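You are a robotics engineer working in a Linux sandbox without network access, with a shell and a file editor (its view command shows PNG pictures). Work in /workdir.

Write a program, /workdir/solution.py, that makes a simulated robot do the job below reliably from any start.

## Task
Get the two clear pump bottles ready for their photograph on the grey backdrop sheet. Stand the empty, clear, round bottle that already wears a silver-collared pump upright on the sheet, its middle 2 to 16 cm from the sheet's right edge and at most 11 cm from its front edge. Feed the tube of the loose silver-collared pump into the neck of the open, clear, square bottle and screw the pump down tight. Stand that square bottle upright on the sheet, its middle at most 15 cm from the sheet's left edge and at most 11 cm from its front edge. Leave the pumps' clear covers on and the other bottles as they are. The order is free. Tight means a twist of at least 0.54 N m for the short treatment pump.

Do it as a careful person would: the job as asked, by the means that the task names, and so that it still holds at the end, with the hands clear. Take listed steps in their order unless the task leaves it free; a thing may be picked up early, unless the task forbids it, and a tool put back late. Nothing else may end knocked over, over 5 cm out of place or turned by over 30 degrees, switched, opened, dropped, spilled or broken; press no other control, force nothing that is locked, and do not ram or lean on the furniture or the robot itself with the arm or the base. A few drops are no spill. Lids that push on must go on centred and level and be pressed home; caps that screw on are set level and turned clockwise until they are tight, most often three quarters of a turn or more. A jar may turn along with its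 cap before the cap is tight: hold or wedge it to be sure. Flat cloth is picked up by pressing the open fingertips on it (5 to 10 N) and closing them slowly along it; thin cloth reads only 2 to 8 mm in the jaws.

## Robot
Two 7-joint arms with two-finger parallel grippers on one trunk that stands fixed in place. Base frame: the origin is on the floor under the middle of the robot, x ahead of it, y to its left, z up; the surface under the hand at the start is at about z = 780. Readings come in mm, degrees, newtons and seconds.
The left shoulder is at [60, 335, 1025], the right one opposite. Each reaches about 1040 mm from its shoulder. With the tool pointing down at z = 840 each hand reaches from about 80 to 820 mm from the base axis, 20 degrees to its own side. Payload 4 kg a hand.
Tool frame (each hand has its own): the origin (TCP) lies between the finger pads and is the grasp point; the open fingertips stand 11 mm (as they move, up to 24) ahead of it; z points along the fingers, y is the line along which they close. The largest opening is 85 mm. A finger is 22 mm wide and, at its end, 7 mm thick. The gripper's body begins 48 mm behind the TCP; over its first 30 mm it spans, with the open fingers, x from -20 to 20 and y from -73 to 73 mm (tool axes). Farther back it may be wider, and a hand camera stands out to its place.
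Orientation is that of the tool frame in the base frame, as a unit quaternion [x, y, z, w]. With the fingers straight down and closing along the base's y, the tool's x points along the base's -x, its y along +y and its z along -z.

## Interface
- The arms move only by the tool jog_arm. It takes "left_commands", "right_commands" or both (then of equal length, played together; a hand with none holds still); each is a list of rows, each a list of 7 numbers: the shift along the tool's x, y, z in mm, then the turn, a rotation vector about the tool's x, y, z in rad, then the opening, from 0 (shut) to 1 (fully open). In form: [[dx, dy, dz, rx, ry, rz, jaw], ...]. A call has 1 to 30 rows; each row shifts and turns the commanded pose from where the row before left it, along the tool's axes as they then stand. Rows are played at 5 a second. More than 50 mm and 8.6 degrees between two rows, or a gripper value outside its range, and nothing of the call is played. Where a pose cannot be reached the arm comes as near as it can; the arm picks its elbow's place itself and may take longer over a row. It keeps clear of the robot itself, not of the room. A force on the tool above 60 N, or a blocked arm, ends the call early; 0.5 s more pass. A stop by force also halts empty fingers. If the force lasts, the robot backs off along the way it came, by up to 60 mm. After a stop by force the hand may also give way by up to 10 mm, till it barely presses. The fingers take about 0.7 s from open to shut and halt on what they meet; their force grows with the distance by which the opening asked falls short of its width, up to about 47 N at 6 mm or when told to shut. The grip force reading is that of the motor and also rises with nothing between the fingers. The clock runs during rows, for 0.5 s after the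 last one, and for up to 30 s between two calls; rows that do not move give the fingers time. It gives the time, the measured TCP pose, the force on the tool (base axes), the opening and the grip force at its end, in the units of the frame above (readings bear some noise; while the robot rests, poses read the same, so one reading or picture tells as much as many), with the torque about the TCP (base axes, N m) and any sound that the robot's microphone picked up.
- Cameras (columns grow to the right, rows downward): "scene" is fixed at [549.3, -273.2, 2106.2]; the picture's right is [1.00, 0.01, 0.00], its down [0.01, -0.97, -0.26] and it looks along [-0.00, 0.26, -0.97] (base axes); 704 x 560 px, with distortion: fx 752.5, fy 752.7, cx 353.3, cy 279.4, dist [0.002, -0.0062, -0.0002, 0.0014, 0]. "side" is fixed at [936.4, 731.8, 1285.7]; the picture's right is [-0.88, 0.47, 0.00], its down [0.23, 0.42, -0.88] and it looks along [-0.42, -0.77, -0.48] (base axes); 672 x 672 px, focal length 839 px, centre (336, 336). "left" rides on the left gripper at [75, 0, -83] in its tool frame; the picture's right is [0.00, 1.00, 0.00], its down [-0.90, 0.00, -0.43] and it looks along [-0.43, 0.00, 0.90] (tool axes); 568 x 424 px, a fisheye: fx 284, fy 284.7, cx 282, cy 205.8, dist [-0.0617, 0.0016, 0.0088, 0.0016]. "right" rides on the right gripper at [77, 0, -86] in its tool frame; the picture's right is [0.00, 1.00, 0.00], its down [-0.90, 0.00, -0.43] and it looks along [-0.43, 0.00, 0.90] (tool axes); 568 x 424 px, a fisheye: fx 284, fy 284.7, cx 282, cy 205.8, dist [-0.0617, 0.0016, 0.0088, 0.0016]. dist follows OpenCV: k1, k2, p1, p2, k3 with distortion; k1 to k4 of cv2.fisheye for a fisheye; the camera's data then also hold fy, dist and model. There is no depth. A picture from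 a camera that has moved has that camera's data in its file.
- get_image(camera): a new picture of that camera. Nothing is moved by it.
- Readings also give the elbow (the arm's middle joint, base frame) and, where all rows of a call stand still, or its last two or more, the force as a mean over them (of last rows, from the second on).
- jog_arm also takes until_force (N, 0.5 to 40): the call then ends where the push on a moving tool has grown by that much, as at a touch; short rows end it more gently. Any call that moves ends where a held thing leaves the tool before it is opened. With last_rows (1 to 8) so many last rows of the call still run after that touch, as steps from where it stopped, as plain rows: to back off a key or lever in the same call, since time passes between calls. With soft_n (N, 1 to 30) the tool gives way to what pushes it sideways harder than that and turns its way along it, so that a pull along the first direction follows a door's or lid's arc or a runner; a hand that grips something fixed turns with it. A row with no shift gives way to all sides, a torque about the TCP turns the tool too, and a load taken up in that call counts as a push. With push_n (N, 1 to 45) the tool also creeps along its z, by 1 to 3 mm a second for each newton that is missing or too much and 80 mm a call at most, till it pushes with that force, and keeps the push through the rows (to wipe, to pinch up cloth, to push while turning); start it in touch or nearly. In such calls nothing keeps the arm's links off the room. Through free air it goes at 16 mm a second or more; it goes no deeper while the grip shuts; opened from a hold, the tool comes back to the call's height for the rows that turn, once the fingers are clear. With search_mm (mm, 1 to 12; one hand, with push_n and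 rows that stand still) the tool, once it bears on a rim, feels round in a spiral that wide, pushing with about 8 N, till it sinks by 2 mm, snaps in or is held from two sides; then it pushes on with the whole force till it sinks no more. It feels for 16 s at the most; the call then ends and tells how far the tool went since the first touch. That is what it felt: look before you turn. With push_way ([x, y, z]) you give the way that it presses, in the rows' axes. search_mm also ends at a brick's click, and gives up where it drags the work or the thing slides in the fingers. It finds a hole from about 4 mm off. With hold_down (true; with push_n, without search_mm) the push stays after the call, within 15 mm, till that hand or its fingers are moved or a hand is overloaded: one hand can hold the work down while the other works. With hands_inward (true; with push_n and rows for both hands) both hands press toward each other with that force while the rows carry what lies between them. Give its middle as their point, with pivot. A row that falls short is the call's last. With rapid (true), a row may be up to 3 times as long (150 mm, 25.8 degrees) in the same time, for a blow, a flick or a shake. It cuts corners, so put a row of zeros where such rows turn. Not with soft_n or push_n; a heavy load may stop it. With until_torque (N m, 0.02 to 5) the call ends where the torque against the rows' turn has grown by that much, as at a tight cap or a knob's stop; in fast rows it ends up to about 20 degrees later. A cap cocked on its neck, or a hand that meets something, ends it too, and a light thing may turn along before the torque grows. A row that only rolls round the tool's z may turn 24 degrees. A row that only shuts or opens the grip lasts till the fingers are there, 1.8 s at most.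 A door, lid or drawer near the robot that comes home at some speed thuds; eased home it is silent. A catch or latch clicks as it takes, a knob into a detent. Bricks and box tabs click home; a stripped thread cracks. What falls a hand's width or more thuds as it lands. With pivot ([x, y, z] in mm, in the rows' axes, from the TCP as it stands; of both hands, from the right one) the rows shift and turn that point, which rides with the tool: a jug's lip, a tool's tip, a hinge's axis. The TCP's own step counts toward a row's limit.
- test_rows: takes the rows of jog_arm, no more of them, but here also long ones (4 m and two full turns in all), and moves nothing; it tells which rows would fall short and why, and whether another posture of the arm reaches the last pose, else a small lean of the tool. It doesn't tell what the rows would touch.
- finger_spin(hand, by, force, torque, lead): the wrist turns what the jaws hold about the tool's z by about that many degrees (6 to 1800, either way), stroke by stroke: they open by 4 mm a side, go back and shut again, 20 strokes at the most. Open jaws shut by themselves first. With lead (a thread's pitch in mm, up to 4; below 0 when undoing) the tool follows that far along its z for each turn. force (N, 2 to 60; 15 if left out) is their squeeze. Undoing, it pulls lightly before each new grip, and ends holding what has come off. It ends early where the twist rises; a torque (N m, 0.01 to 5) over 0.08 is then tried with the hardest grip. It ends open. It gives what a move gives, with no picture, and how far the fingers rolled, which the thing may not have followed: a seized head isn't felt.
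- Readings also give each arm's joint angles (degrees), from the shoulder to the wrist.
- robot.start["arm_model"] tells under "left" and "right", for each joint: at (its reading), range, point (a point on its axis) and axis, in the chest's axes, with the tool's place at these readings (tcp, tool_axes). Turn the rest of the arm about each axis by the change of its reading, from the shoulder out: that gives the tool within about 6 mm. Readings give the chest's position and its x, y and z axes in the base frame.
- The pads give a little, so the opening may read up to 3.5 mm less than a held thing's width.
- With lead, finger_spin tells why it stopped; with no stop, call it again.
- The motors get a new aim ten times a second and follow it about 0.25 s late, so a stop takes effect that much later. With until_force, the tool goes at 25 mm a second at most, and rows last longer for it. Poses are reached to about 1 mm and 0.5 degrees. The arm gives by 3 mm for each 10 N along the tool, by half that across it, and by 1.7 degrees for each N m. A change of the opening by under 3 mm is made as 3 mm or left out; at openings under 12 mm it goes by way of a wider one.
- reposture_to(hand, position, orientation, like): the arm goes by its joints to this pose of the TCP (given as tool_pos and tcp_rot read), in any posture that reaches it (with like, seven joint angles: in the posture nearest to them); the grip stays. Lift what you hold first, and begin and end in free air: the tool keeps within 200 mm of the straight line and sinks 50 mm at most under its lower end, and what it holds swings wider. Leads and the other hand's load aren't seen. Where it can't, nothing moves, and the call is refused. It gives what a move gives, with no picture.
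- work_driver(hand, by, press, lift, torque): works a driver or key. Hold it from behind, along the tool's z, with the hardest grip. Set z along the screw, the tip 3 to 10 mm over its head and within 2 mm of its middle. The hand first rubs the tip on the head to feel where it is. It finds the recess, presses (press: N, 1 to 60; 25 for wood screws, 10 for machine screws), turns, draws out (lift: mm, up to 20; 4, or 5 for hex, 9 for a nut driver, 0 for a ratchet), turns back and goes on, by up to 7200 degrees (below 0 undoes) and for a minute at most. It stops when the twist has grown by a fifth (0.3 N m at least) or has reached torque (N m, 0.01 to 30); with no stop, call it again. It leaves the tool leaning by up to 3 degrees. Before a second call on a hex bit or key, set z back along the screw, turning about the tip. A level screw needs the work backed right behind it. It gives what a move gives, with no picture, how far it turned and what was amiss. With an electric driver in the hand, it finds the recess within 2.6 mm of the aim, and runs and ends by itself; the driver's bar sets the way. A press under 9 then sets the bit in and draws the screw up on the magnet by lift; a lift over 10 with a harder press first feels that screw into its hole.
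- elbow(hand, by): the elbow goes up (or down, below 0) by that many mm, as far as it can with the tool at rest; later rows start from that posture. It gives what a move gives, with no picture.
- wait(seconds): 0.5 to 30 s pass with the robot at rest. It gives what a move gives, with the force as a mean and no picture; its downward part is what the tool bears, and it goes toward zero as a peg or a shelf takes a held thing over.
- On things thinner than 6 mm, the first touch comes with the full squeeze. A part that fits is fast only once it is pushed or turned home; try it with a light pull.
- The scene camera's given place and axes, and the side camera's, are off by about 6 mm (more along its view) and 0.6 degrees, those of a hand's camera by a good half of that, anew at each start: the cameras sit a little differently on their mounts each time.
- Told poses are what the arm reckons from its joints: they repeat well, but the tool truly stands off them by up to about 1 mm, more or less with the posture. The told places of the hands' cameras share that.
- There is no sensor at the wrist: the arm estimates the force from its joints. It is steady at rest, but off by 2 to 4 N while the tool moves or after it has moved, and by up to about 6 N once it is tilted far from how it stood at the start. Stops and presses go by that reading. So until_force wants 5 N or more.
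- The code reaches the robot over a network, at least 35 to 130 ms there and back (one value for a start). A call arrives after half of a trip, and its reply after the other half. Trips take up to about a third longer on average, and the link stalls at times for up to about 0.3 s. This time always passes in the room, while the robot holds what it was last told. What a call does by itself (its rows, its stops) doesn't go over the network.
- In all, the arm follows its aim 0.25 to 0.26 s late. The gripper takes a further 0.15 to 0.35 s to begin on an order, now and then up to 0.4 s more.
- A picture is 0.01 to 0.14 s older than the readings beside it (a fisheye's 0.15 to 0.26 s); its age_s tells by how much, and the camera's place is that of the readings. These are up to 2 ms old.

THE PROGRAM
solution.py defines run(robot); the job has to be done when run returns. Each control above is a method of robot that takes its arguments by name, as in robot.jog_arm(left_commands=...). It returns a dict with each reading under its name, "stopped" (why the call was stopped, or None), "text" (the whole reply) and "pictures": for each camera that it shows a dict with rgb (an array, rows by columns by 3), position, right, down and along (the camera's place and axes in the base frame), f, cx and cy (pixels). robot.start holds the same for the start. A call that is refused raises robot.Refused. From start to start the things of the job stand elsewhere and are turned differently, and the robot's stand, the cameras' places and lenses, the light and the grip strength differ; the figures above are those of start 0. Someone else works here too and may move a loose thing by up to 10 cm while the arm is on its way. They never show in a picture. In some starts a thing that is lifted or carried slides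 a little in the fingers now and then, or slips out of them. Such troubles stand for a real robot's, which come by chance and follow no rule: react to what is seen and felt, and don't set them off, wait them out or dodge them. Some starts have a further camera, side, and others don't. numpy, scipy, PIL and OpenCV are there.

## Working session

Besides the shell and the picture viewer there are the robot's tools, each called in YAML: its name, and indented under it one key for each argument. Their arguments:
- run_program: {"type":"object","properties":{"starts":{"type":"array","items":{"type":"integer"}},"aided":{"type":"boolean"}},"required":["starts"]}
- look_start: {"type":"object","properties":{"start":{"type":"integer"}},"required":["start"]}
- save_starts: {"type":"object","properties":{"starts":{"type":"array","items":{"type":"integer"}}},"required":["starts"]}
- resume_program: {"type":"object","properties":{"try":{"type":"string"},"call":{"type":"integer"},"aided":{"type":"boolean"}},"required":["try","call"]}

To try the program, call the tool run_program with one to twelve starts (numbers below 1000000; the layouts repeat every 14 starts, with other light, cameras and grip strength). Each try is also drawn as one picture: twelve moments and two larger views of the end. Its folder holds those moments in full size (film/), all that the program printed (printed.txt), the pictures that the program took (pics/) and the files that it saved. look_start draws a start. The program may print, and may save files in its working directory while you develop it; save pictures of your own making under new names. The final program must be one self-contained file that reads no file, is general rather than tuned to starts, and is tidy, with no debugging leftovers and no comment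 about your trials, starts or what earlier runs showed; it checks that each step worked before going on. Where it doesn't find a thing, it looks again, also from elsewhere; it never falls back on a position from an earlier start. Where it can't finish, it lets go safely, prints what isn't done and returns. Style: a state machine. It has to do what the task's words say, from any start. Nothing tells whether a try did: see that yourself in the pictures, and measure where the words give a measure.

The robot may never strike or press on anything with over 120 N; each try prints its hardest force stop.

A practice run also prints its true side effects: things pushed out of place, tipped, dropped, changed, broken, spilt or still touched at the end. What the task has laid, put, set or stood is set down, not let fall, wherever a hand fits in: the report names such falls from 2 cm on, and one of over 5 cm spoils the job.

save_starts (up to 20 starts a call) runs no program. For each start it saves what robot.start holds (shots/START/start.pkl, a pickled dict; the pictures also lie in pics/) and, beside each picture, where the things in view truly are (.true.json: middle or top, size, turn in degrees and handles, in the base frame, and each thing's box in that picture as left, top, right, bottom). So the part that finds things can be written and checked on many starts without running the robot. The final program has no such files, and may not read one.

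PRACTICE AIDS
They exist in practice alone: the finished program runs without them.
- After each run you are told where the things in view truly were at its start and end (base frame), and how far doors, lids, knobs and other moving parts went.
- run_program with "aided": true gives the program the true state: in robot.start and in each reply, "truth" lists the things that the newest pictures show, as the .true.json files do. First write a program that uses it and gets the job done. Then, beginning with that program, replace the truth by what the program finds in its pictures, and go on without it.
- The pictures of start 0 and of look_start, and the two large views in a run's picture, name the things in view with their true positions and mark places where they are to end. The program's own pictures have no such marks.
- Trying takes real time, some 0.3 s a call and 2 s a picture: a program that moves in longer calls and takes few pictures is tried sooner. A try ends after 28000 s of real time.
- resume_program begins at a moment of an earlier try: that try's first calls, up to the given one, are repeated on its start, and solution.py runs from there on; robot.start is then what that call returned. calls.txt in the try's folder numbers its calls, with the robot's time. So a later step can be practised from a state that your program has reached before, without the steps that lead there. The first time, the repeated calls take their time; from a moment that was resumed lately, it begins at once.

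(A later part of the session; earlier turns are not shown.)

```bash
cd /workdir/src; cat b3_pump.py c_hand.py
```

```text
# ------------------------------------------------------------------ finding what wears a pump

class Profile:
    """How pumps at trial places look in one view. A point on them is told by how far it lies along
    the axis from the collar, aside from the axis, and nearer to the camera than the axis."""

    def __init__(self, view, collars, axes):
        self.view, self.collars = view, collars
        sight = view.pos - collars
        across = unit(np.cross(axes, sight))
        self.frames = np.stack([axes, across, np.cross(across, axes)], 1)
        self.range = np.median(np.sum(sight * self.frames[:, 2], 1)) + 1e-3     # camera from axis
        self.lead = np.median(np.sum(sight * axes, 1))                          # and along it
        self.pixel = math.hypot(self.range, self.lead) / view.focal[0]          # in mm

    def white(self, along, aside=0.0, near=0.0):
        local = np.stack(np.broadcast_arrays(along, aside, near), -1)
        points = self.collars[:, None] + local.reshape(-1, 3) @ self.frames
        return self.view.at(points).reshape(-1, *local.shape[:-1])

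    def head(self):
        """How much whiter the head is than what lies beside it."""
        along = np.array([[19.0], [24.0], [29.0]])
        return (self.white(along, [-4.0, 4.0]) - self.white(along, [-17.0, 17.0])).mean((1, 2))

    def tube(self):
        """How plainly a light line, which may be bent, runs on from the collar."""
        rows = self.white(-np.arange(38.0, 97.0, 5.3).reshape(4, 3, 1), span(12, 1.5)).mean(2)
        ridge = rows[..., 3:-3] - np.maximum(rows[..., :-6], rows[..., 6:])
        ridge -= np.outer([0.036, 0.024, 0.012, 0.006], np.abs(span(7.5, 1.5)))
        return np.tanh(ridge.max(2) / 0.25).mean(1)

    def sides(self, along, radius, blur):
        """The steps in whiteness into a cylinder over both its sides."""
        aside = np.array([-1.0, 1.0]) * radius / math.sqrt(1 - min(radius / self.range, 0.8) ** 2)
        inward = -np.sign(aside) * min(blur * self.pixel, radius)
        steps = self.white(along[:, None], aside + inward) - self.white(along[:, None], aside - inward)
        return np.tanh(steps / 0.25).reshape(len(steps), -1)

    def rim(self, along, radius, blur):
        """The steps in whiteness toward the cover over a circle's near half (radius < 0: far half)."""
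        aside, near = radius * np.sin(span(1.0, 0.25)), radius * np.cos(span(1.0, 0.25))
        step = blur * self.pixel * math.hypot(self.range, self.lead - along) / self.range
        return np.tanh((self.white(along + step, aside, near) - self.white(along - step, aside, near)) / 0.25)

    def outline(self, kind, blur):
        """How well the edges of the button, the ring under it, the collar, the tube's root and
        a round bottle's wall fit the picture."""
        score = (self.sides(np.linspace(23, 33, 5), 7.7, blur).mean(1)
                 - self.rim(34.3, -7.7 if self.lead > 34 else 7.7, blur).mean(1)
                 + self.sides(np.linspace(12, 19, 5), 9.9, blur).mean(1)
                 + 0.7 * self.rim(10.3, 9.9 if self.lead > 10 else 13.2, blur).mean(1)
                 + 0.7 * np.abs(self.sides(np.linspace(-8, 8, 5), 13.2, blur)).mean(1)
                 + 0.7 * np.abs(self.rim(-10.0, 13.2, blur)).mean(1)
                 + self.sides(np.linspace(-24, -48, 7), 1.8, blur).mean(1))
        if kind == ROUND:
            score += 2 * np.abs(self.sides(np.linspace(-30, -108, 14), 18.8, blur)).mean(1)
        return score


def fit_pump(view, thing, frame, reach):
    """The best fit of a thing's outline when it is shifted along a frame's x, y and z and turned
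    about the frame's z, each within its reach."""
    def places(trials):
        axes = Rotation.from_rotvec(np.radians(trials[:, 3:]) * frame[:, 2]).apply(thing.axis)
        return grip_point(thing) + trials[:, :3] @ frame.T - thing.kind.grip * axes, axes

    def score(blur):
        return lambda trials: Profile(view, *places(trials)).outline(thing.kind, blur)

    pixel = Profile(view, thing.collar[None], thing.axis[None]).pixel
    step = min(max(3 * pixel, 1.0), 2.0)
    _, rough = climb(score(step / pixel), np.zeros(4), [(step * round(most / step), step) for most in reach])
    stages = [[(part * (most > 0), part / 2) for most in reach] for part in (step, step / 2)]
    fit, best = climb(score(1.2), rough, *stages)
    collars, axes = places(best[None])
    return fit, Thing(thing.kind, collars[0], axes[0])


def fit_resting(view, thing):
    return fit_pump(view, thing, np.eye(3), (10, 10, 0, 0 if is_standing(thing) else 6))


def fit_upright(view, thing, heading):
    """The best fit of a thing that may be shifted and tilted across a view's heading."""
    return fit_pump(view, thing, np.column_stack([UP, way(heading - 90), way(heading)]), (8, 14, 0, 14))


def fit_collar(view, neck, heading):
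    """The best fit of the collar's height above a neck that is seen from close by, along a
    heading. The collar has two sides and two rims, and only upright streaks between them."""
    def score(trials):
        height, aside, slope = trials.T[..., None]
        right = way(heading - 90)
        profile = Profile(view, neck + height * UP + aside * right, unit(UP + slope * right))
        upper, lower, *between = (profile.rim(along, 13.2, 2.0) for along in (9.2, -9.6, *span(6, 2)))
        return (upper.mean(1) - lower.mean(1) - 2 * np.abs(between).mean((0, 2))
                + np.abs(profile.sides(span(8, 2), 12.5, 2.0)).mean(1))

    fit, best = climb(score, np.array([6.0, 0, 0]), [(15, 0.5), (6, 1), (0.28, 0.07)],
                      [(1, 0.25), (1, 0.5), (0.04, 0.02)])
    return fit, best[0]


def showing(views, thing):
    """The views that show a thing's head and tube."""
    return [view for view in views if view.shows(thing.collar + np.outer([25, -50], thing.axis)).all()]


def best_view(views, thing):
    """The best fit of a thing on the table in any view that shows it."""
    return max((fit_resting(view, thing) for view in showing(views, thing)), key=score_of, default=(0, thing))


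def likeness(views, collars, axes):
    """How much there is of a white head and a light tube at these places, from 0 to 1."""
    def measure(view):
        profile = Profile(view, collars, axes)
        return np.sqrt(np.clip(profile.head() / 0.7, 0, 1) * np.maximum(profile.tube(), 0))

    shown = np.array([view.shows(collars + 25 * axes) & view.shows(collars - 50 * axes) for view in views])
    return (shown * [measure(view) for view in views]).sum(0) / np.maximum(shown.sum(0), 1)


def guess_pumps(views, low, high, standing):
    """Rough fits of lying or standing pumps to the white spots between two corners."""
    height = UNKNOWN.length + 24 if standing else UNKNOWN.radius
    points = chart(np.arange(low[0], high[0], 2.5), np.arange(low[1], high[1], 2.5), height)

    def spots(view):
        white = view.at(points)
        return cv2.GaussianBlur(white, (0, 0), 2) - cv2.GaussianBlur(white, (0, 0), 7)

    def places(head, trials):
        axes = np.broadcast_to(UP, trials.shape) if standing else way(trials[:, 2])
        return head + trials * [1, 1, 0] - 24 * axes, axes

    turn = 0 if standing else 1
    for head in peaks(points, pooled(views, points, spots) - 0.08, 30):
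        like, best = climb(lambda trials: likeness(views, *places(head, trials)), np.zeros(3),
                           [(0, 1), (0, 1), (180 * turn, 4)], [(6, 3), (6, 3), (4 * turn, 2)])
        collars, axes = places(head, best[None])
        yield like, Thing(UNKNOWN, collars[0], axes[0].copy())


def find_pumps(views, low, high, expected):
    """Whatever wears a pump between two corners, the plainest first. A fainter sign will do for
    a thing that is where it is expected."""
    guesses = [(likeness(views, thing.collar[None], thing.axis[None])[0], thing._replace(kind=UNKNOWN))
               for thing in expected]
    for standing in (False, True):
        best = sorted(guess_pumps(views, low, high, standing), key=score_of)[-8:]
        guesses += [guess for guess in best if score_of(guess) > 0.4]
    fits, found = [], []
    for like, guess in guesses:
        fit, thing = best_view(views, guess)
        near = any(np.linalg.norm(thing.collar - other.collar) < 18 for other in expected)
        fits.append((fit + 2 * like, thing, near))
    for fit, thing, near in sorted(fits, key=score_of, reverse=True):
        spine = thing.collar + np.outer(np.linspace(30, -90, 13), thing.axis)
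        if fit > (4.9 if near else 5.6) and all(apart(spine[:, None], other).min() > 18 for _, other in found):
            found.append((thing, spine))
    return [thing for thing, _ in found]


def walls(views, thing):
    """How much more is to be seen round a pump's tube than further out: about 0 without a bottle."""
    def bends(view):
        _, (_, collar, axis, _) = fit_resting(view, thing)
        along = -np.arange(16.0, 124.0, 2.0).reshape(9, 6, 1)
        white = Profile(view, collar[None], axis[None]).white(along, span(34, 1))[0].mean(1)
        return np.tanh(np.abs(white[:, :-4] + white[:, 4:] - 2 * white[:, 2:-2]) / 0.15).mean(0)

    bend = np.mean([bends(view) for view in showing(views, thing) or views], 0)
    aside = np.abs(span(32, 1))
    return bend[(aside > 12) & (aside < 22)].mean() - bend[aside > 24].mean()


def tube_end(view, layer, origin, along, across, reach):
    """The best fit of a light tube's end in the plane of `along` (up the tube) and `across`."""
    def score(trials):
        tips = origin + trials[:, :1] * along + trials[:, 1:2] * across
        ways = along + trials[:, 2:] * across

        def mean(stations, aside=0.0):
            points = tips[:, None] + np.array(stations)[:, None] * ways[:, None] + aside * across
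            return view.at(points, layer).mean(1)

        shaft = [1.5, 3.5, 5.5, 8, 10.5]
        ridge = (mean(shaft, -0.8) + mean(shaft, 0.8)) / 2 - np.maximum(mean(shaft, -3.2), mean(shaft, 3.2))
        beyond = (mean([-0.7, -1.5]) + np.maximum(mean([-2.5, -4]), mean([-6, -8, -10]))) / 2
        return np.minimum(ridge, mean([0.7, 1.5, 2.5]) - beyond) + 0.15 * ridge

    fit, best = climb(score, np.zeros(3), [(reach[0], 1), (reach[1], 1), (0.3, 0.15)],
                      [(1, 0.25), (1, 0.25), (0.1, 0.05)])
    return fit, origin + best[0] * along + best[1] * across


def find_tip(beside, backdrop, above, aim):
    """The tube's tip near `aim`. The holding hand's camera tells its height and how far it is to
    the side, from what has changed since the backdrop view; the feeding hand's tells the rest."""
    now, before = (np.log(cv2.GaussianBlur(view.rgb, (0, 0), 1) + 20) for view in (beside, backdrop))
    change = np.minimum(np.abs(now - before - np.median(now - before, (0, 1))).max(2) / 0.2, 1)
    side, across = (unit(view.axes[:, 0] * [1, 1, 0]) for view in (beside, above))
    first_fit, first = tube_end(beside, change, aim, UP, side, (18, 30))
    second_fit, second = tube_end(above, np.exp(above.white) / 200, first, np.cross(UP, across), across, (8, 12))
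    if first_fit < 0.25 or second_fit < 0.15:
        return None
    sight = unit(first - beside.pos)
    return first + sight * ((second - first) @ across) / (sight @ across)


def fit_tube(view, pump, aside):
    """The best fit of a pump, shifted and tilted along `aside`, to its bent tube in the bottle."""
    down = np.arange(24.0, 92.0, 2.0)

    def score(trials):
        shift, slope, bend = trials.T[..., None]
        offsets = shift + slope * down + bend * ((down - 10) / 85) ** 2
        points = pump.collar - down[:, None] * pump.axis + offsets[..., None] * aside
        return sum(view.at(points + 1.2 * side) - view.at(points + 2.3 * side)
                   for side in (aside, -aside)).mean(1) / 2

    fit, (shift, slope, _) = climb(score, np.zeros(3), [(10, 1), (0.3, 0.0125), (8, 2)],
                                   [(1, 0.25), (0.025, 0.005), (2, 0.5)])
    return fit, Thing(PUMP, pump.collar + shift * aside, unit(pump.axis - slope * aside))


# ------------------------------------------------------------------------------------- hands

class Rig:
    """The robot and its latest readings."""

    def __init__(self, robot):
        self.robot = robot
        self.readings = robot.start
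        self.at_rest = True

    def call(self, tool, **arguments):
        try:
            reply = getattr(self.robot, tool)(**arguments)
        except self.robot.Refused as refusal:
            raise Setback(f'{tool} was refused: {refusal}') from refusal
        self.at_rest = tool in ('wait', 'get_image')
        if 'left_tool_pos' in reply:
            self.readings = reply
        return reply

    def picture(self, camera):
        """A picture is older than its readings, so the arms come to rest first."""
        if not self.at_rest:
            self.call('wait', seconds=0.5)
        return self.call('get_image', camera=camera)['pictures'][camera]


class Hand:
    """One arm with its gripper and camera."""

    WIDEST = 85.0
    UPPER_ARM, FOREARM = 421.0, 314.0
    WRIST = 309.5               # behind the TCP
    REACH = (275.0, 705.0)      # of the wrist from the shoulder
    POSTURE = [-5.0, 40.0, -50.0, 57.0, 28.0, 96.0, 144.0]      # joint angles far from their stops
    # The room that the hand takes behind its fingers: lowest and highest tool coordinates.
    BODY = (((-40, -73, -95), (40, 73, -35)), ((-54, -50, -330), (97, 50, -85)))

    def __init__(self, rig, side):
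        self.rig, self.side = rig, side
        self.sign = 1 if side == 'left' else -1
        self.shoulder = np.array([60.0, 335.0 * self.sign, 1025.0])
        self.turned = -180.0 * self.sign        # the heading, counted through whole turns
        self.jaw = self.WIDEST
        self.load = None                        # a Thing in the tool frame
        self.origin = None                      # the pose in which the load was taken
        picture = rig.robot.start['pictures'].get(side) or rig.picture(side)
        self.camera = camera_mount(picture, self.pos, self.axes)

    # Where it is and what it can do

    def reading(self, name):
        return self.rig.readings[f'{self.side}_{name}']

    @property
    def pos(self):
        return np.array(self.reading('tool_pos'), float)

    @property
    def axes(self):
        return Rotation.from_quat(self.reading('tcp_rot')).as_matrix()

    @property
    def pose(self):
        _, y, z = self.axes.T
        heading = nearest(heading_of(y) + 90, self.turned)
        return Pose(self.pos, heading, math.degrees(math.atan2(-z[2], z @ way(heading))))

    def wound(self, heading):
        """The same heading within the wrist's range of turns."""
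        return nearest(heading, -30.0 * self.sign)

    def reaches(self, pose):
        line = backed(pose, self.WRIST).pos - self.shoulder
        distance = np.linalg.norm(line)
        if not self.REACH[0] < distance < self.REACH[1] or abs(pose.heading + 30 * self.sign) > 167:
            return False
        slack = math.acos((distance ** 2 + self.FOREARM ** 2 - self.UPPER_ARM ** 2)
                          / (2 * distance * self.FOREARM))
        bend = math.acos(np.clip(unit(line) @ tool_axes(pose.heading, pose.pitch)[:, 2], -1, 1))
        return math.degrees(bend - slack) < 110

    def fits(self, pose, jaw, obstacles):
        """Whether the open hand keeps clear of the obstacles' points on its way to the pose."""
        fingers = ((-11, -jaw / 2 - 14, -95), (11, jaw / 2 + 14, 22))
        local = (obstacles - pose.pos) @ tool_axes(pose.heading, pose.pitch)
        return not any(np.all((local > np.subtract(low, 4)) & (local < np.add(high, 4)), 1).any()
                       for low, high in (fingers, *self.BODY))

    def look(self):
        return View(self.rig.picture(self.side), self.pos + self.axes @ self.camera)

    def station(self, number=0, pitch=88.0):
        """One of three high poses, on its own side, from which the hand overlooks the table."""
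        x, y, height = ((490, 160, 380), (550, 280, 330), (440, 120, 330))[number % 3]
        camera = np.array([x, y * self.sign - 20, TABLE + height])
        return holding(camera, self.camera, -180.0 * self.sign, pitch)

    # Moving

    def jog(self, steps, **options):
        """Plays rows of shift and turn with the present opening; returns why they were stopped."""
        rows = [[*map(float, step), self.jaw / self.WIDEST] for step in steps]
        for first in range(0, len(rows), 30):
            commands = {f'{self.side}_commands': rows[first:first + 30]}
            stopped = self.rig.call('jog_arm', **commands, **options)['stopped']
            self.turned = self.pose.heading
            self.check_load()
            if stopped:
                return stopped
        return None

    def drawn_in(self, pose):
        """The pose, shifted level toward the shoulder or away from it until the wrist is in reach."""
        line = backed(pose, self.WRIST).pos - self.shoulder
        least, most = np.sqrt(np.maximum(np.square(self.REACH) - line[2] ** 2, 0))
        level = apart(line, 0)
        return shifted(pose, (np.clip(level, least, most) - level) * unit(line * [1, 1, 0]))

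    def steps(self, poses, stride):
        """The shifts and turns that lead through the poses, at most `stride` a row."""
        path = [self.pose]
        for pose in poses:
            here, turn = path[-1], np.subtract(pose[1:], path[-1][1:])
            count = math.ceil(max(np.linalg.norm(pose.pos - here.pos) / stride, np.linalg.norm(turn) / 8, 1))
            path += [Pose(here.pos + share * (pose.pos - here.pos), *(here[1:] + share * turn))
                     for share in np.arange(1, count + 1) / count]
        steps, pos, axes = [], self.pos, self.axes
        for pose in map(self.drawn_in, path[1:]):
            turn = Rotation.from_matrix(axes.T @ tool_axes(pose.heading, pose.pitch))
            parts = math.ceil(max(np.linalg.norm(pose.pos - pos) / 48, turn.magnitude() / 0.148, 1))
            for _ in range(parts):
                steps.append([*(pose.pos - pos) @ axes / parts, *turn.as_rotvec() / parts])
                axes = axes @ Rotation.from_rotvec(turn.as_rotvec() / parts).as_matrix()
            pos = pose.pos
        return steps

    def move(self, *poses, stride=40.0, jaw=None):
        """Goes through the poses in free air, and makes sure that it has come to the last."""
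        self.jaw = self.jaw if jaw is None else jaw
        for path, tolerance in ((poses, 3.0), (poses[-1:], 6.0)):
            steps = self.steps(path, stride) + [[0] * 6]
            for first in range(0, len(steps), 20):
                stopped = self.jog(steps[first:first + 20])
                if stopped:
                    raise Setback(f'the {self.side} hand was {stopped}')
            if np.linalg.norm(self.pos - poses[-1].pos) < tolerance:
                return
        raise Setback(f'the {self.side} hand fell short')

    def feel(self, *poses, force=6.0, stride=5.0):
        """Goes slowly through the poses; returns whether a touch ended that."""
        return self.jog(self.steps(poses, stride), until_force=force) is not None

    def lifted(self, pose):
        """The pose at a height where the hand and its load clear all that stands on the table."""
        rise = max(TABLE + (255 if self.load else 215) - pose.pos[2], 0)
        return self.drawn_in(Pose(pose.pos + rise * UP, pose.heading, min(pose.pitch, 90)))

    def travel(self, pose, jaw=None):
        """Goes to a pose; unless that is close by, over the top of everything."""
        here = self.pose
        close = apart(here.pos, pose.pos) < 25 and abs(here.heading - pose.heading) < 20
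        self.move(*([] if close else [self.lifted(here), self.lifted(pose)]), pose, jaw=jaw)

    def go_home(self, number=0):
        """Goes to a station, and into the usual posture if the shoulder or wrist has flipped."""
        here, home, joints = self.lifted(self.pose), self.station(number), self.reading('joint angles')
        if abs(joints[0]) > 90 or joints[1] < -10 or abs(joints[4]) > 70 or joints[5] < 30:
            self.jog(self.steps([here, Pose(home.pos - [60, 0, 30], here.heading, 70.0)], 40))
            turn = Rotation.from_matrix(tool_axes(home.heading, home.pitch)).as_quat()
            try:
                self.rig.call('reposture_to', hand=self.side, position=home.pos.tolist(),
                              orientation=turn.tolist(), like=self.POSTURE)
                self.turned = home.heading
            except Setback as setback:
                print(setback)
        self.move(self.lifted(self.pose))
        self.move(home, jaw=self.WIDEST)

    # Holding

    def shut(self, gap, name):
        """Shuts the jaws and makes sure that they hold something of the right width."""
        self.jaw = 0.0
        self.jog([[0] * 6])
        if abs(self.reading('finger_gap') - gap) > 3:
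            raise Setback(f'the {self.side} hand missed the {name}')

    def grasp(self, thing, gap=None):
        self.shut(gap or thing.kind.gap, thing.kind.name)
        self.origin = self.pose
        self.note(thing)

    def note(self, thing):
        """Notes how a thing sits in the jaws, which centre it between them."""
        self.load = Thing(thing.kind, (thing.collar - self.pos) @ self.axes * [1, 0, 1],
                          unit(thing.axis @ self.axes * [1, 0, 1]))

    def held(self):
        return Thing(self.load.kind, self.pos + self.axes @ self.load.collar, self.axes @ self.load.axis)

    def upright(self, collar, heading):
        """The pose in which the load is upright with its collar at a point."""
        pitch = math.degrees(math.atan2(-self.load.axis[2], self.load.axis[0]))
        return holding(collar, self.load.collar, heading, pitch)

    def check_load(self):
        if self.load and self.reading('finger_gap') < 15:
            lost, self.load = self.load.kind, None
            raise Setback(f'the {lost.name} slipped out of the {self.side} hand')

    def release(self, jaw):
        self.load, self.jaw = None, jaw
        self.jog([[0] * 6])

    def touch_down(self, pose):
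        """Lowers the load until the table bears it: at the pose, or sooner if it has slid."""
        if not self.feel(shifted(pose, -18 * UP), force=5.0, stride=3.0):
            raise Setback(f'the {self.load.kind.name} did not meet the table')

    def put_back(self):
        """Sets any load down where it was taken, and opens."""
        if self.load:
            self.travel(shifted(self.origin, 20 * UP))
            self.touch_down(self.origin)
        self.release(max(self.jaw, 60))
```

```bash
cd /workdir; ls runs | tail -30; cat src/data.py src/z_aid.py src/b2_find.py; cat /tmp/t6.py; cat /tmp/t8.py
```

```text
016_start14009
016_start15410
016_start16811
016_start2801
016_start4202
016_start5603
016_start7004
016_start8405
016_start9806
017_start11207
017_start11211
017_start16811
017_start18204
017_start19601
017_start5603
017_start5610
017_start8405
017_start9806
018_start11211
018_start19601
018_start30
018_start31
018_start32
018_start33
018_start34
018_start35
018_start36
018_start37
018_start38
018_start39
import pickle,glob,os,sys,time
sys.path.insert(0,'/workdir/dev')
from mont import mont
from cam import ticks
def LOG(*a): pass
SCORES=[]
for _f in ('a_head','b_view','b2_find','b3_pump','b4_square','c_hand','d_job'): exec(open('/workdir/src/%s.py'%_f).read())
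NAMES = {PUMP: 'short treatment pump', ROUND: 'round bottle', SQUARE: 'square bottle', OPEN: 'square bottle'}
def true_thing(T,kind):
    t = T[NAMES[kind]]; c = np.array(t['centre'], float)
    tilt = math.radians(t['tilt']); axis = way(t['yaw'] - 90.) * math.sin(tilt) + UP * math.cos(tilt)
    head = T.get('clear round bottle pump head' if kind == ROUND else 'clear square bottle pump head')
    if head and 60 < np.linalg.norm(np.array(head['centre']) - c) < 90 and (t['tilt']>0): axis = unit(np.array(head['centre']) - c)
    if t['tilt'] > 70: axis = unit(axis * [1, 1, 0])
    return Thing(kind, c + axis * {PUMP: 42.3, ROUND: 57.3, SQUARE: 52.7}[kind], axis)
def load(f):
    d=pickle.load(open(f,'rb')); c=d['cam']
    if c in('left','right'):
        m=d['mount_'+c]
        if m[0]<40:
            d0=pickle.load(open(sorted(glob.glob(os.path.dirname(f)+'/p*_survey_'+c+'.pkl'))[0],'rb')); p,A=d0['pose_'+c]; m=m+(np.array(d0['position'])-p)@A
        v=View(d,d['pose_'+c][0]+d['pose_'+c][1]@m)
    else: raise ValueError
    v.d=d; v.T=d['truth']; v.name=f.split('/')[-2][4:]+'/'+f.split('/')[-1][:4]
    return v
def files(pat,runs='01[1-9]*'):
    return sorted(glob.glob(f'/workdir/runs/{runs}/p*_{pat}.pkl'))
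def rect(v,o,u,w,ur,wr,res,layer=None):
    a=np.arange(*ur,res); b=np.arange(*wr,res)
    uv=v.project(o+a[None,:,None]*u+b[:,None,None]*w).astype(np.float32)
    im=cv2.remap(v.rgb if layer is None else layer,uv[...,0],uv[...,1],cv2.INTER_CUBIC)
    return np.clip(im,0,255).astype(np.uint8) if layer is None else im
def dots(v,P,scale=3,half=70,col=(0,255,0),img=None):
    uv=v.project(P); c=np.round((uv.min(0)+uv.max(0))/2).astype(int)
    im=cv2.getRectSubPix(np.clip(v.rgb,0,255).astype(np.uint8) if img is None else img,(2*half+1,2*half+1),(float(c[0]),float(c[1])))
    im=cv2.resize(im,None,fx=scale,fy=scale,interpolation=cv2.INTER_CUBIC)
    for p in (uv-c+half+.5)*scale-.5: cv2.circle(im,tuple(np.round(p).astype(int)),1 if scale>2.5 else 0,col,-1)
    return im
def surveys(runs='01[1-9]*'):
    for r in sorted(glob.glob('/workdir/runs/'+runs)):
        fs=sorted(glob.glob(r+'/p*_survey_*t.pkl'))
        for i in range(0,len(fs)-3,4): yield [load(f) for f in fs[i:i+4]]
def true_sheet(T):
    l, r = T["backdrop's left end"]['top'], T["backdrop's right end"]['top']
    return Sheet(l[0] - 55, l[1] + 77, r[1] - 90)
def true_held(T,kind):
    h=T['clear round bottle pump head' if kind==ROUND else 'clear square bottle pump head']; a=-unit(np.array(h['axis'],float))
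    return Thing(kind,np.array(T[NAMES[kind]]['centre'],float)+a*{PUMP: 42.3, ROUND: 57.3, SQUARE: 52.7}[kind],a)


# ======== development harness (the job itself never reads the truth)
import pickle, time
_log = open('log.txt', 'w'); _truth = {}; _n = [0]; _state = ['start']; _job = [None]; _notes = []
NAMES = {PUMP: 'short treatment pump', ROUND: 'round bottle', SQUARE: 'square bottle', OPEN: 'square bottle'}
np.set_printoptions(precision=1, suppress=True)
def LOG(*a): print(*a, file=_log, flush=True)
def NOTE(*a):
    LOG('!!', *a); _notes.append(' '.join(map(str, a)))
def take_truth(ts):
    for t in ts or []:
        if t['name'] == 'round bottle':
            p = [x for x in ts if x['name'] == 'treatment pump']
            if p and np.linalg.norm(np.subtract(p[0]['centre'], t['centre'])) > 16: continue
            if not p and (t is not [x for x in ts if x['name'] == 'round bottle'][0] or ('round bottle' in _truth and min(abs(t['yaw'] - y) for y in (1, 2, -179)) < 2)): continue
        _truth[t['name']] = t
_call = Rig.call; _prev = {}
def call(self, tool, **a):
    rep = _call(self, tool, **a); r = self.readings; job = _job[0]
    take_truth(rep.get('truth'))
    if tool == 'get_image':
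        _n[0] += 1; d = dict(rep['pictures'][a['camera']]); d['truth'] = dict(_truth); d['cam'] = a['camera']; d['fresh'] = [t['name'] for t in rep.get('truth') or []]
        if job:
            for h in (job.left, job.right):
                d['pose_' + h.side] = (h.pos, h.axes); d['mount_' + h.side] = h.camera; d['gap_' + h.side] = h.reading('finger_gap')
                d['held_' + h.side] = h.load and (h.load.kind.name, *h.held()[1:])
            d['neck'] = job.neck; d['screwed'] = job.screwed; d['seen'] = {k.name: tuple(t[1:]) for k, t in job.seen.items()}
        pickle.dump(d, open('p%03d_%s_%s.pkl' % (_n[0], _state[0], a['camera']), 'wb')); LOG('  pic', _n[0], a['camera'])
    if job:
        for h in (job.left, job.right):
            if h.side + '_commands' in a or a.get('hand') == h.side:
                p = h.pose
                LOG('t%.0f' % r['time'], h.side[0], p.pos, round(p.heading), round(p.pitch), 'F', h.reading('force'), 'gap', h.reading('finger_gap'), 'J', np.round(h.reading('joint angles')).astype(int).tolist(), (rep['stopped'] or '')[:90], rep.get('heard') or '', rep.get('fingers rolled') or '')
        for name in set(NAMES.values()):
            if name not in _truth: continue
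            t = _truth[name]; c = np.array(t['centre'], float)
            h = [h for h in (job.right, job.left) if h.load and NAMES[h.load.kind] == name]
            if h:
                h = h[0]; now = (h.side, (c - h.pos) @ h.axes)
                if tool != 'get_image' and h.side + '_commands' in a: LOG('      in hand', name, np.round(now[1], 1), t['yaw'], t['tilt'])
            else: now = (None, c)
            old = _prev.get(name)
            if old and old[0] == now[0] and np.linalg.norm(old[1] - now[1]) > 7 and not ('pump' in name and (job.screwed or _state[0] == 'screw')):
                NOTE('t%.0f' % r['time'], _state[0], 'SLID' if now[0] else 'MOVED', name, np.round(now[1] - old[1]), 'now', t['centre'], t['yaw'], t['tilt'], 'hands', [int(np.linalg.norm(x.pos - (c if now[0] else old[1]))) for x in (job.left, job.right)])
            _prev[name] = now
    return rep
Rig.call = call
def _show(x):
    if isinstance(x, Thing): return '%s %s %s%s' % (x.kind.name, x.collar, np.round(x.axis * 57.3), ' %.0f' % x.yaw if x.kind == OPEN else '')
    if isinstance(x, dict): x = list(x.values())
    if isinstance(x, (list, tuple)): return '(' + ', '.join(map(_show, x)) + ')'
    return '%.2f' % x if isinstance(x, float) else str(x)
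_depth = [0]
def _spy(name, owner=None):
    f = getattr(owner, name) if owner else globals()[name]
    def g(*a, **k):
        _depth[0] += 1
        try: out = f(*a, **k)
        finally: _depth[0] -= 1
        if _depth[0] == 0 or name in ('walls',) or (_depth[0] == 1 and name in ('fit_upright', 'fit_tube', 'fit_resting', 'fit_collar')) or (_depth[0] == 1 and name == 'fit_open'): LOG('    ' + name, _show(out), *(['aim', a[3]] if name == 'find_tip' else []))
        return out
    setattr(owner, name, g) if owner else globals().__setitem__(name, g)
for _s in 'find_sheet find_again confirm fit_open fit_upright fit_collar fit_tube find_tip walls fit_resting find_pumps find_open best_view'.split(): _spy(_s)
for _s in 'find_things collar_height tube_is_in'.split(): _spy(_s, Job)
_trail = []
def _wrap(name):
    f = getattr(Job, name)
    def g(self):
        _state[0] = name; _job[0] = self; LOG('== ' + name); _trail.append(name)
        try: return f(self)
        except Setback as e: NOTE('t%.0f' % self.rig.readings['time'], name, 'SETBACK', str(e)[:110]); raise
    g.__name__ = name; setattr(Job, name, g)
for _s in 'survey fetch_square hold_square move_lying make_room fetch_pump feed_tube seat_pump screw unscrew reseat stand_square stand_lying move_standing recover'.split(): _wrap(_s)
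def run(robot):
    take_truth(robot.start.get('truth'))
    import io, contextlib, traceback
    out = io.StringIO()
    try:
        with contextlib.redirect_stdout(out): Job(robot).run()
    except Exception: print(traceback.format_exc()[-900:])
    for n in _notes[:9]: print(n)
    print(out.getvalue().strip().split('\n')[-1], 't=%.0f' % _job[0].rig.readings['time'], len(_trail), 'states', [s for s in _trail if s in ('reseat', 'unscrew', 'make_room', 'move_standing')])
# --------------------------------------------------------------------------- finding the sheet

def find_sheet(views):
    """The edges of the grey sheet, from where the brown of the wood ends."""
    xs, ys = np.arange(450.0, 950.0), np.arange(-600.0, 600.0)
    points, middle = chart(xs, ys), np.abs(ys) < 200

    def brownness(view):
        rgb = cv2.GaussianBlur(view.rgb, (0, 0), 1.0)
        return view.at(points, (rgb[..., 0] - rgb[..., 2]) / (rgb.sum(2) + 30))

    brown = pooled(views, points, brownness)
    ahead = np.median(brown[:, middle], axis=1)
    front = 10 + ndimage.gaussian_filter1d(ahead, 2.5, order=1)[10:350].argmin()
    wood, grey = ahead[front - 8], ahead[front + 8]
    hem, across = (np.median(brown[front + near:front + far], axis=0) for near, far in ((6, 20), (40, 110)))
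    runs, _ = ndimage.label(np.minimum(hem, across) < 0.7 * grey + 0.3 * wood)
    run = np.flatnonzero(runs == np.bincount(runs[runs > 0], minlength=1).argmax())
    if wood - grey < 0.02 or len(run) < 350 or run[0] < 10 or run[-1] > len(ys) - 10:
        return None
    rise = ndimage.gaussian_filter1d(across, 2.5, order=1)      # tape widens the hem, not this
    left = run[-1] - 30 + rise[run[-1] - 30:run[-1] + 10].argmax()
    right = run[0] - 10 + rise[run[0] - 10:run[0] + 30].argmin()
    return Sheet(xs[front], ys[left], ys[right])


def find_clutter(views, sheet, things):
    """Points all over whatever lies on the sheet besides the things of the job."""
    points = chart(sheet.front + np.arange(15.0, 200.0, 4), np.arange(sheet.right + 15, sheet.left - 15, 4), 19)
    odd = np.full(points.shape[:2], np.inf)
    for view in views:
        shown = view.shows(points)
        if shown.mean() > 0.3:
            colours = np.log(np.stack([view.at(points, view.rgb[..., k]) for k in range(3)], -1) + 20)
            strange = ndimage.maximum_filter(np.abs(colours - np.median(colours[shown], 0)).max(2), 2)
            odd = np.where(shown, np.minimum(odd, strange), odd)
    found = points[ndimage.binary_opening(np.isfinite(odd) & (odd > 0.4), np.ones((5, 5)))]
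    for thing in things:
        found = found[apart(found[:, None], surface(thing)).min(1) > 18]
    return np.vstack([found + height * UP for height in (-10, 5, 19)])


import sys; sys.path.insert(0,'/workdir/src')
from data import *
import copy
for r in sorted(glob.glob('/workdir/runs/01[5-7]*')):
    fs=sorted(glob.glob(r+'/p*hold_square_left.pkl'))
    if not fs or ('19601' not in r and '015' not in r): continue
    for f in fs[:3 if '19601' in r else 1]:
        v=load(f); t=v.T['square bottle']; p,A=v.d['pose_left']
        if 'square bottle' not in v.d['fresh']: print('stale',end=' ')
        best=(-9,)
        base=v.pos.copy()
        for dz in span(8,1):
            v.pos=base+dz*UP
            fit,b=climb(lambda tr: square_lines(v,tr), np.array([*t['centre'][:2],t['yaw']],float),[(9,1),(9,1),(4,4)])
            if fit>best[0]: best=(fit,dz,b)
        fit,dz,b=best
        need=np.array([*(np.array(t['centre'][:2])-b[:2]),dz])@A
        given=(np.array(v.d['position'])-p)@A
        print(v.name,'fit %.2f'%fit,'mount-given',np.round(v.d['mount_left']-given,1),'further need',np.round(need,1),t['centre'],t['yaw'])
import sys; sys.path.insert(0,'/workdir/src')
from data import *
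for f in sorted(glob.glob('/workdir/runs/018_start19601/p0[012]*_[fh]*_left.pkl')):
    v=load(f); t=v.T['square bottle']; p,A=v.d['pose_left']; best=(-9,); base=v.pos.copy()
    for dz in span(8,1):
        v.pos=base+dz*UP
        fit,b=climb(lambda tr: square_lines(v,tr), np.array([*t['centre'][:2],t['yaw']],float),[(12,1),(12,1),(0,4)])
        if fit>best[0]: best=(fit,dz,b)
    fit,dz,b=best; v.pos=base
    need=np.array([*(np.array(t['centre'][:2])-b[:2]),dz]); c=np.array(t['centre'],float)
    print(f[-28:],'%.2f'%fit,'need(cam axes)',np.round(need@v.axes,1),'dist %.0f'%np.linalg.norm(c-base),'px',np.round(v.project(c-need)-v.project(c),1),'at',np.round(v.project(c)),'age',v.d.get('age_s'))
```

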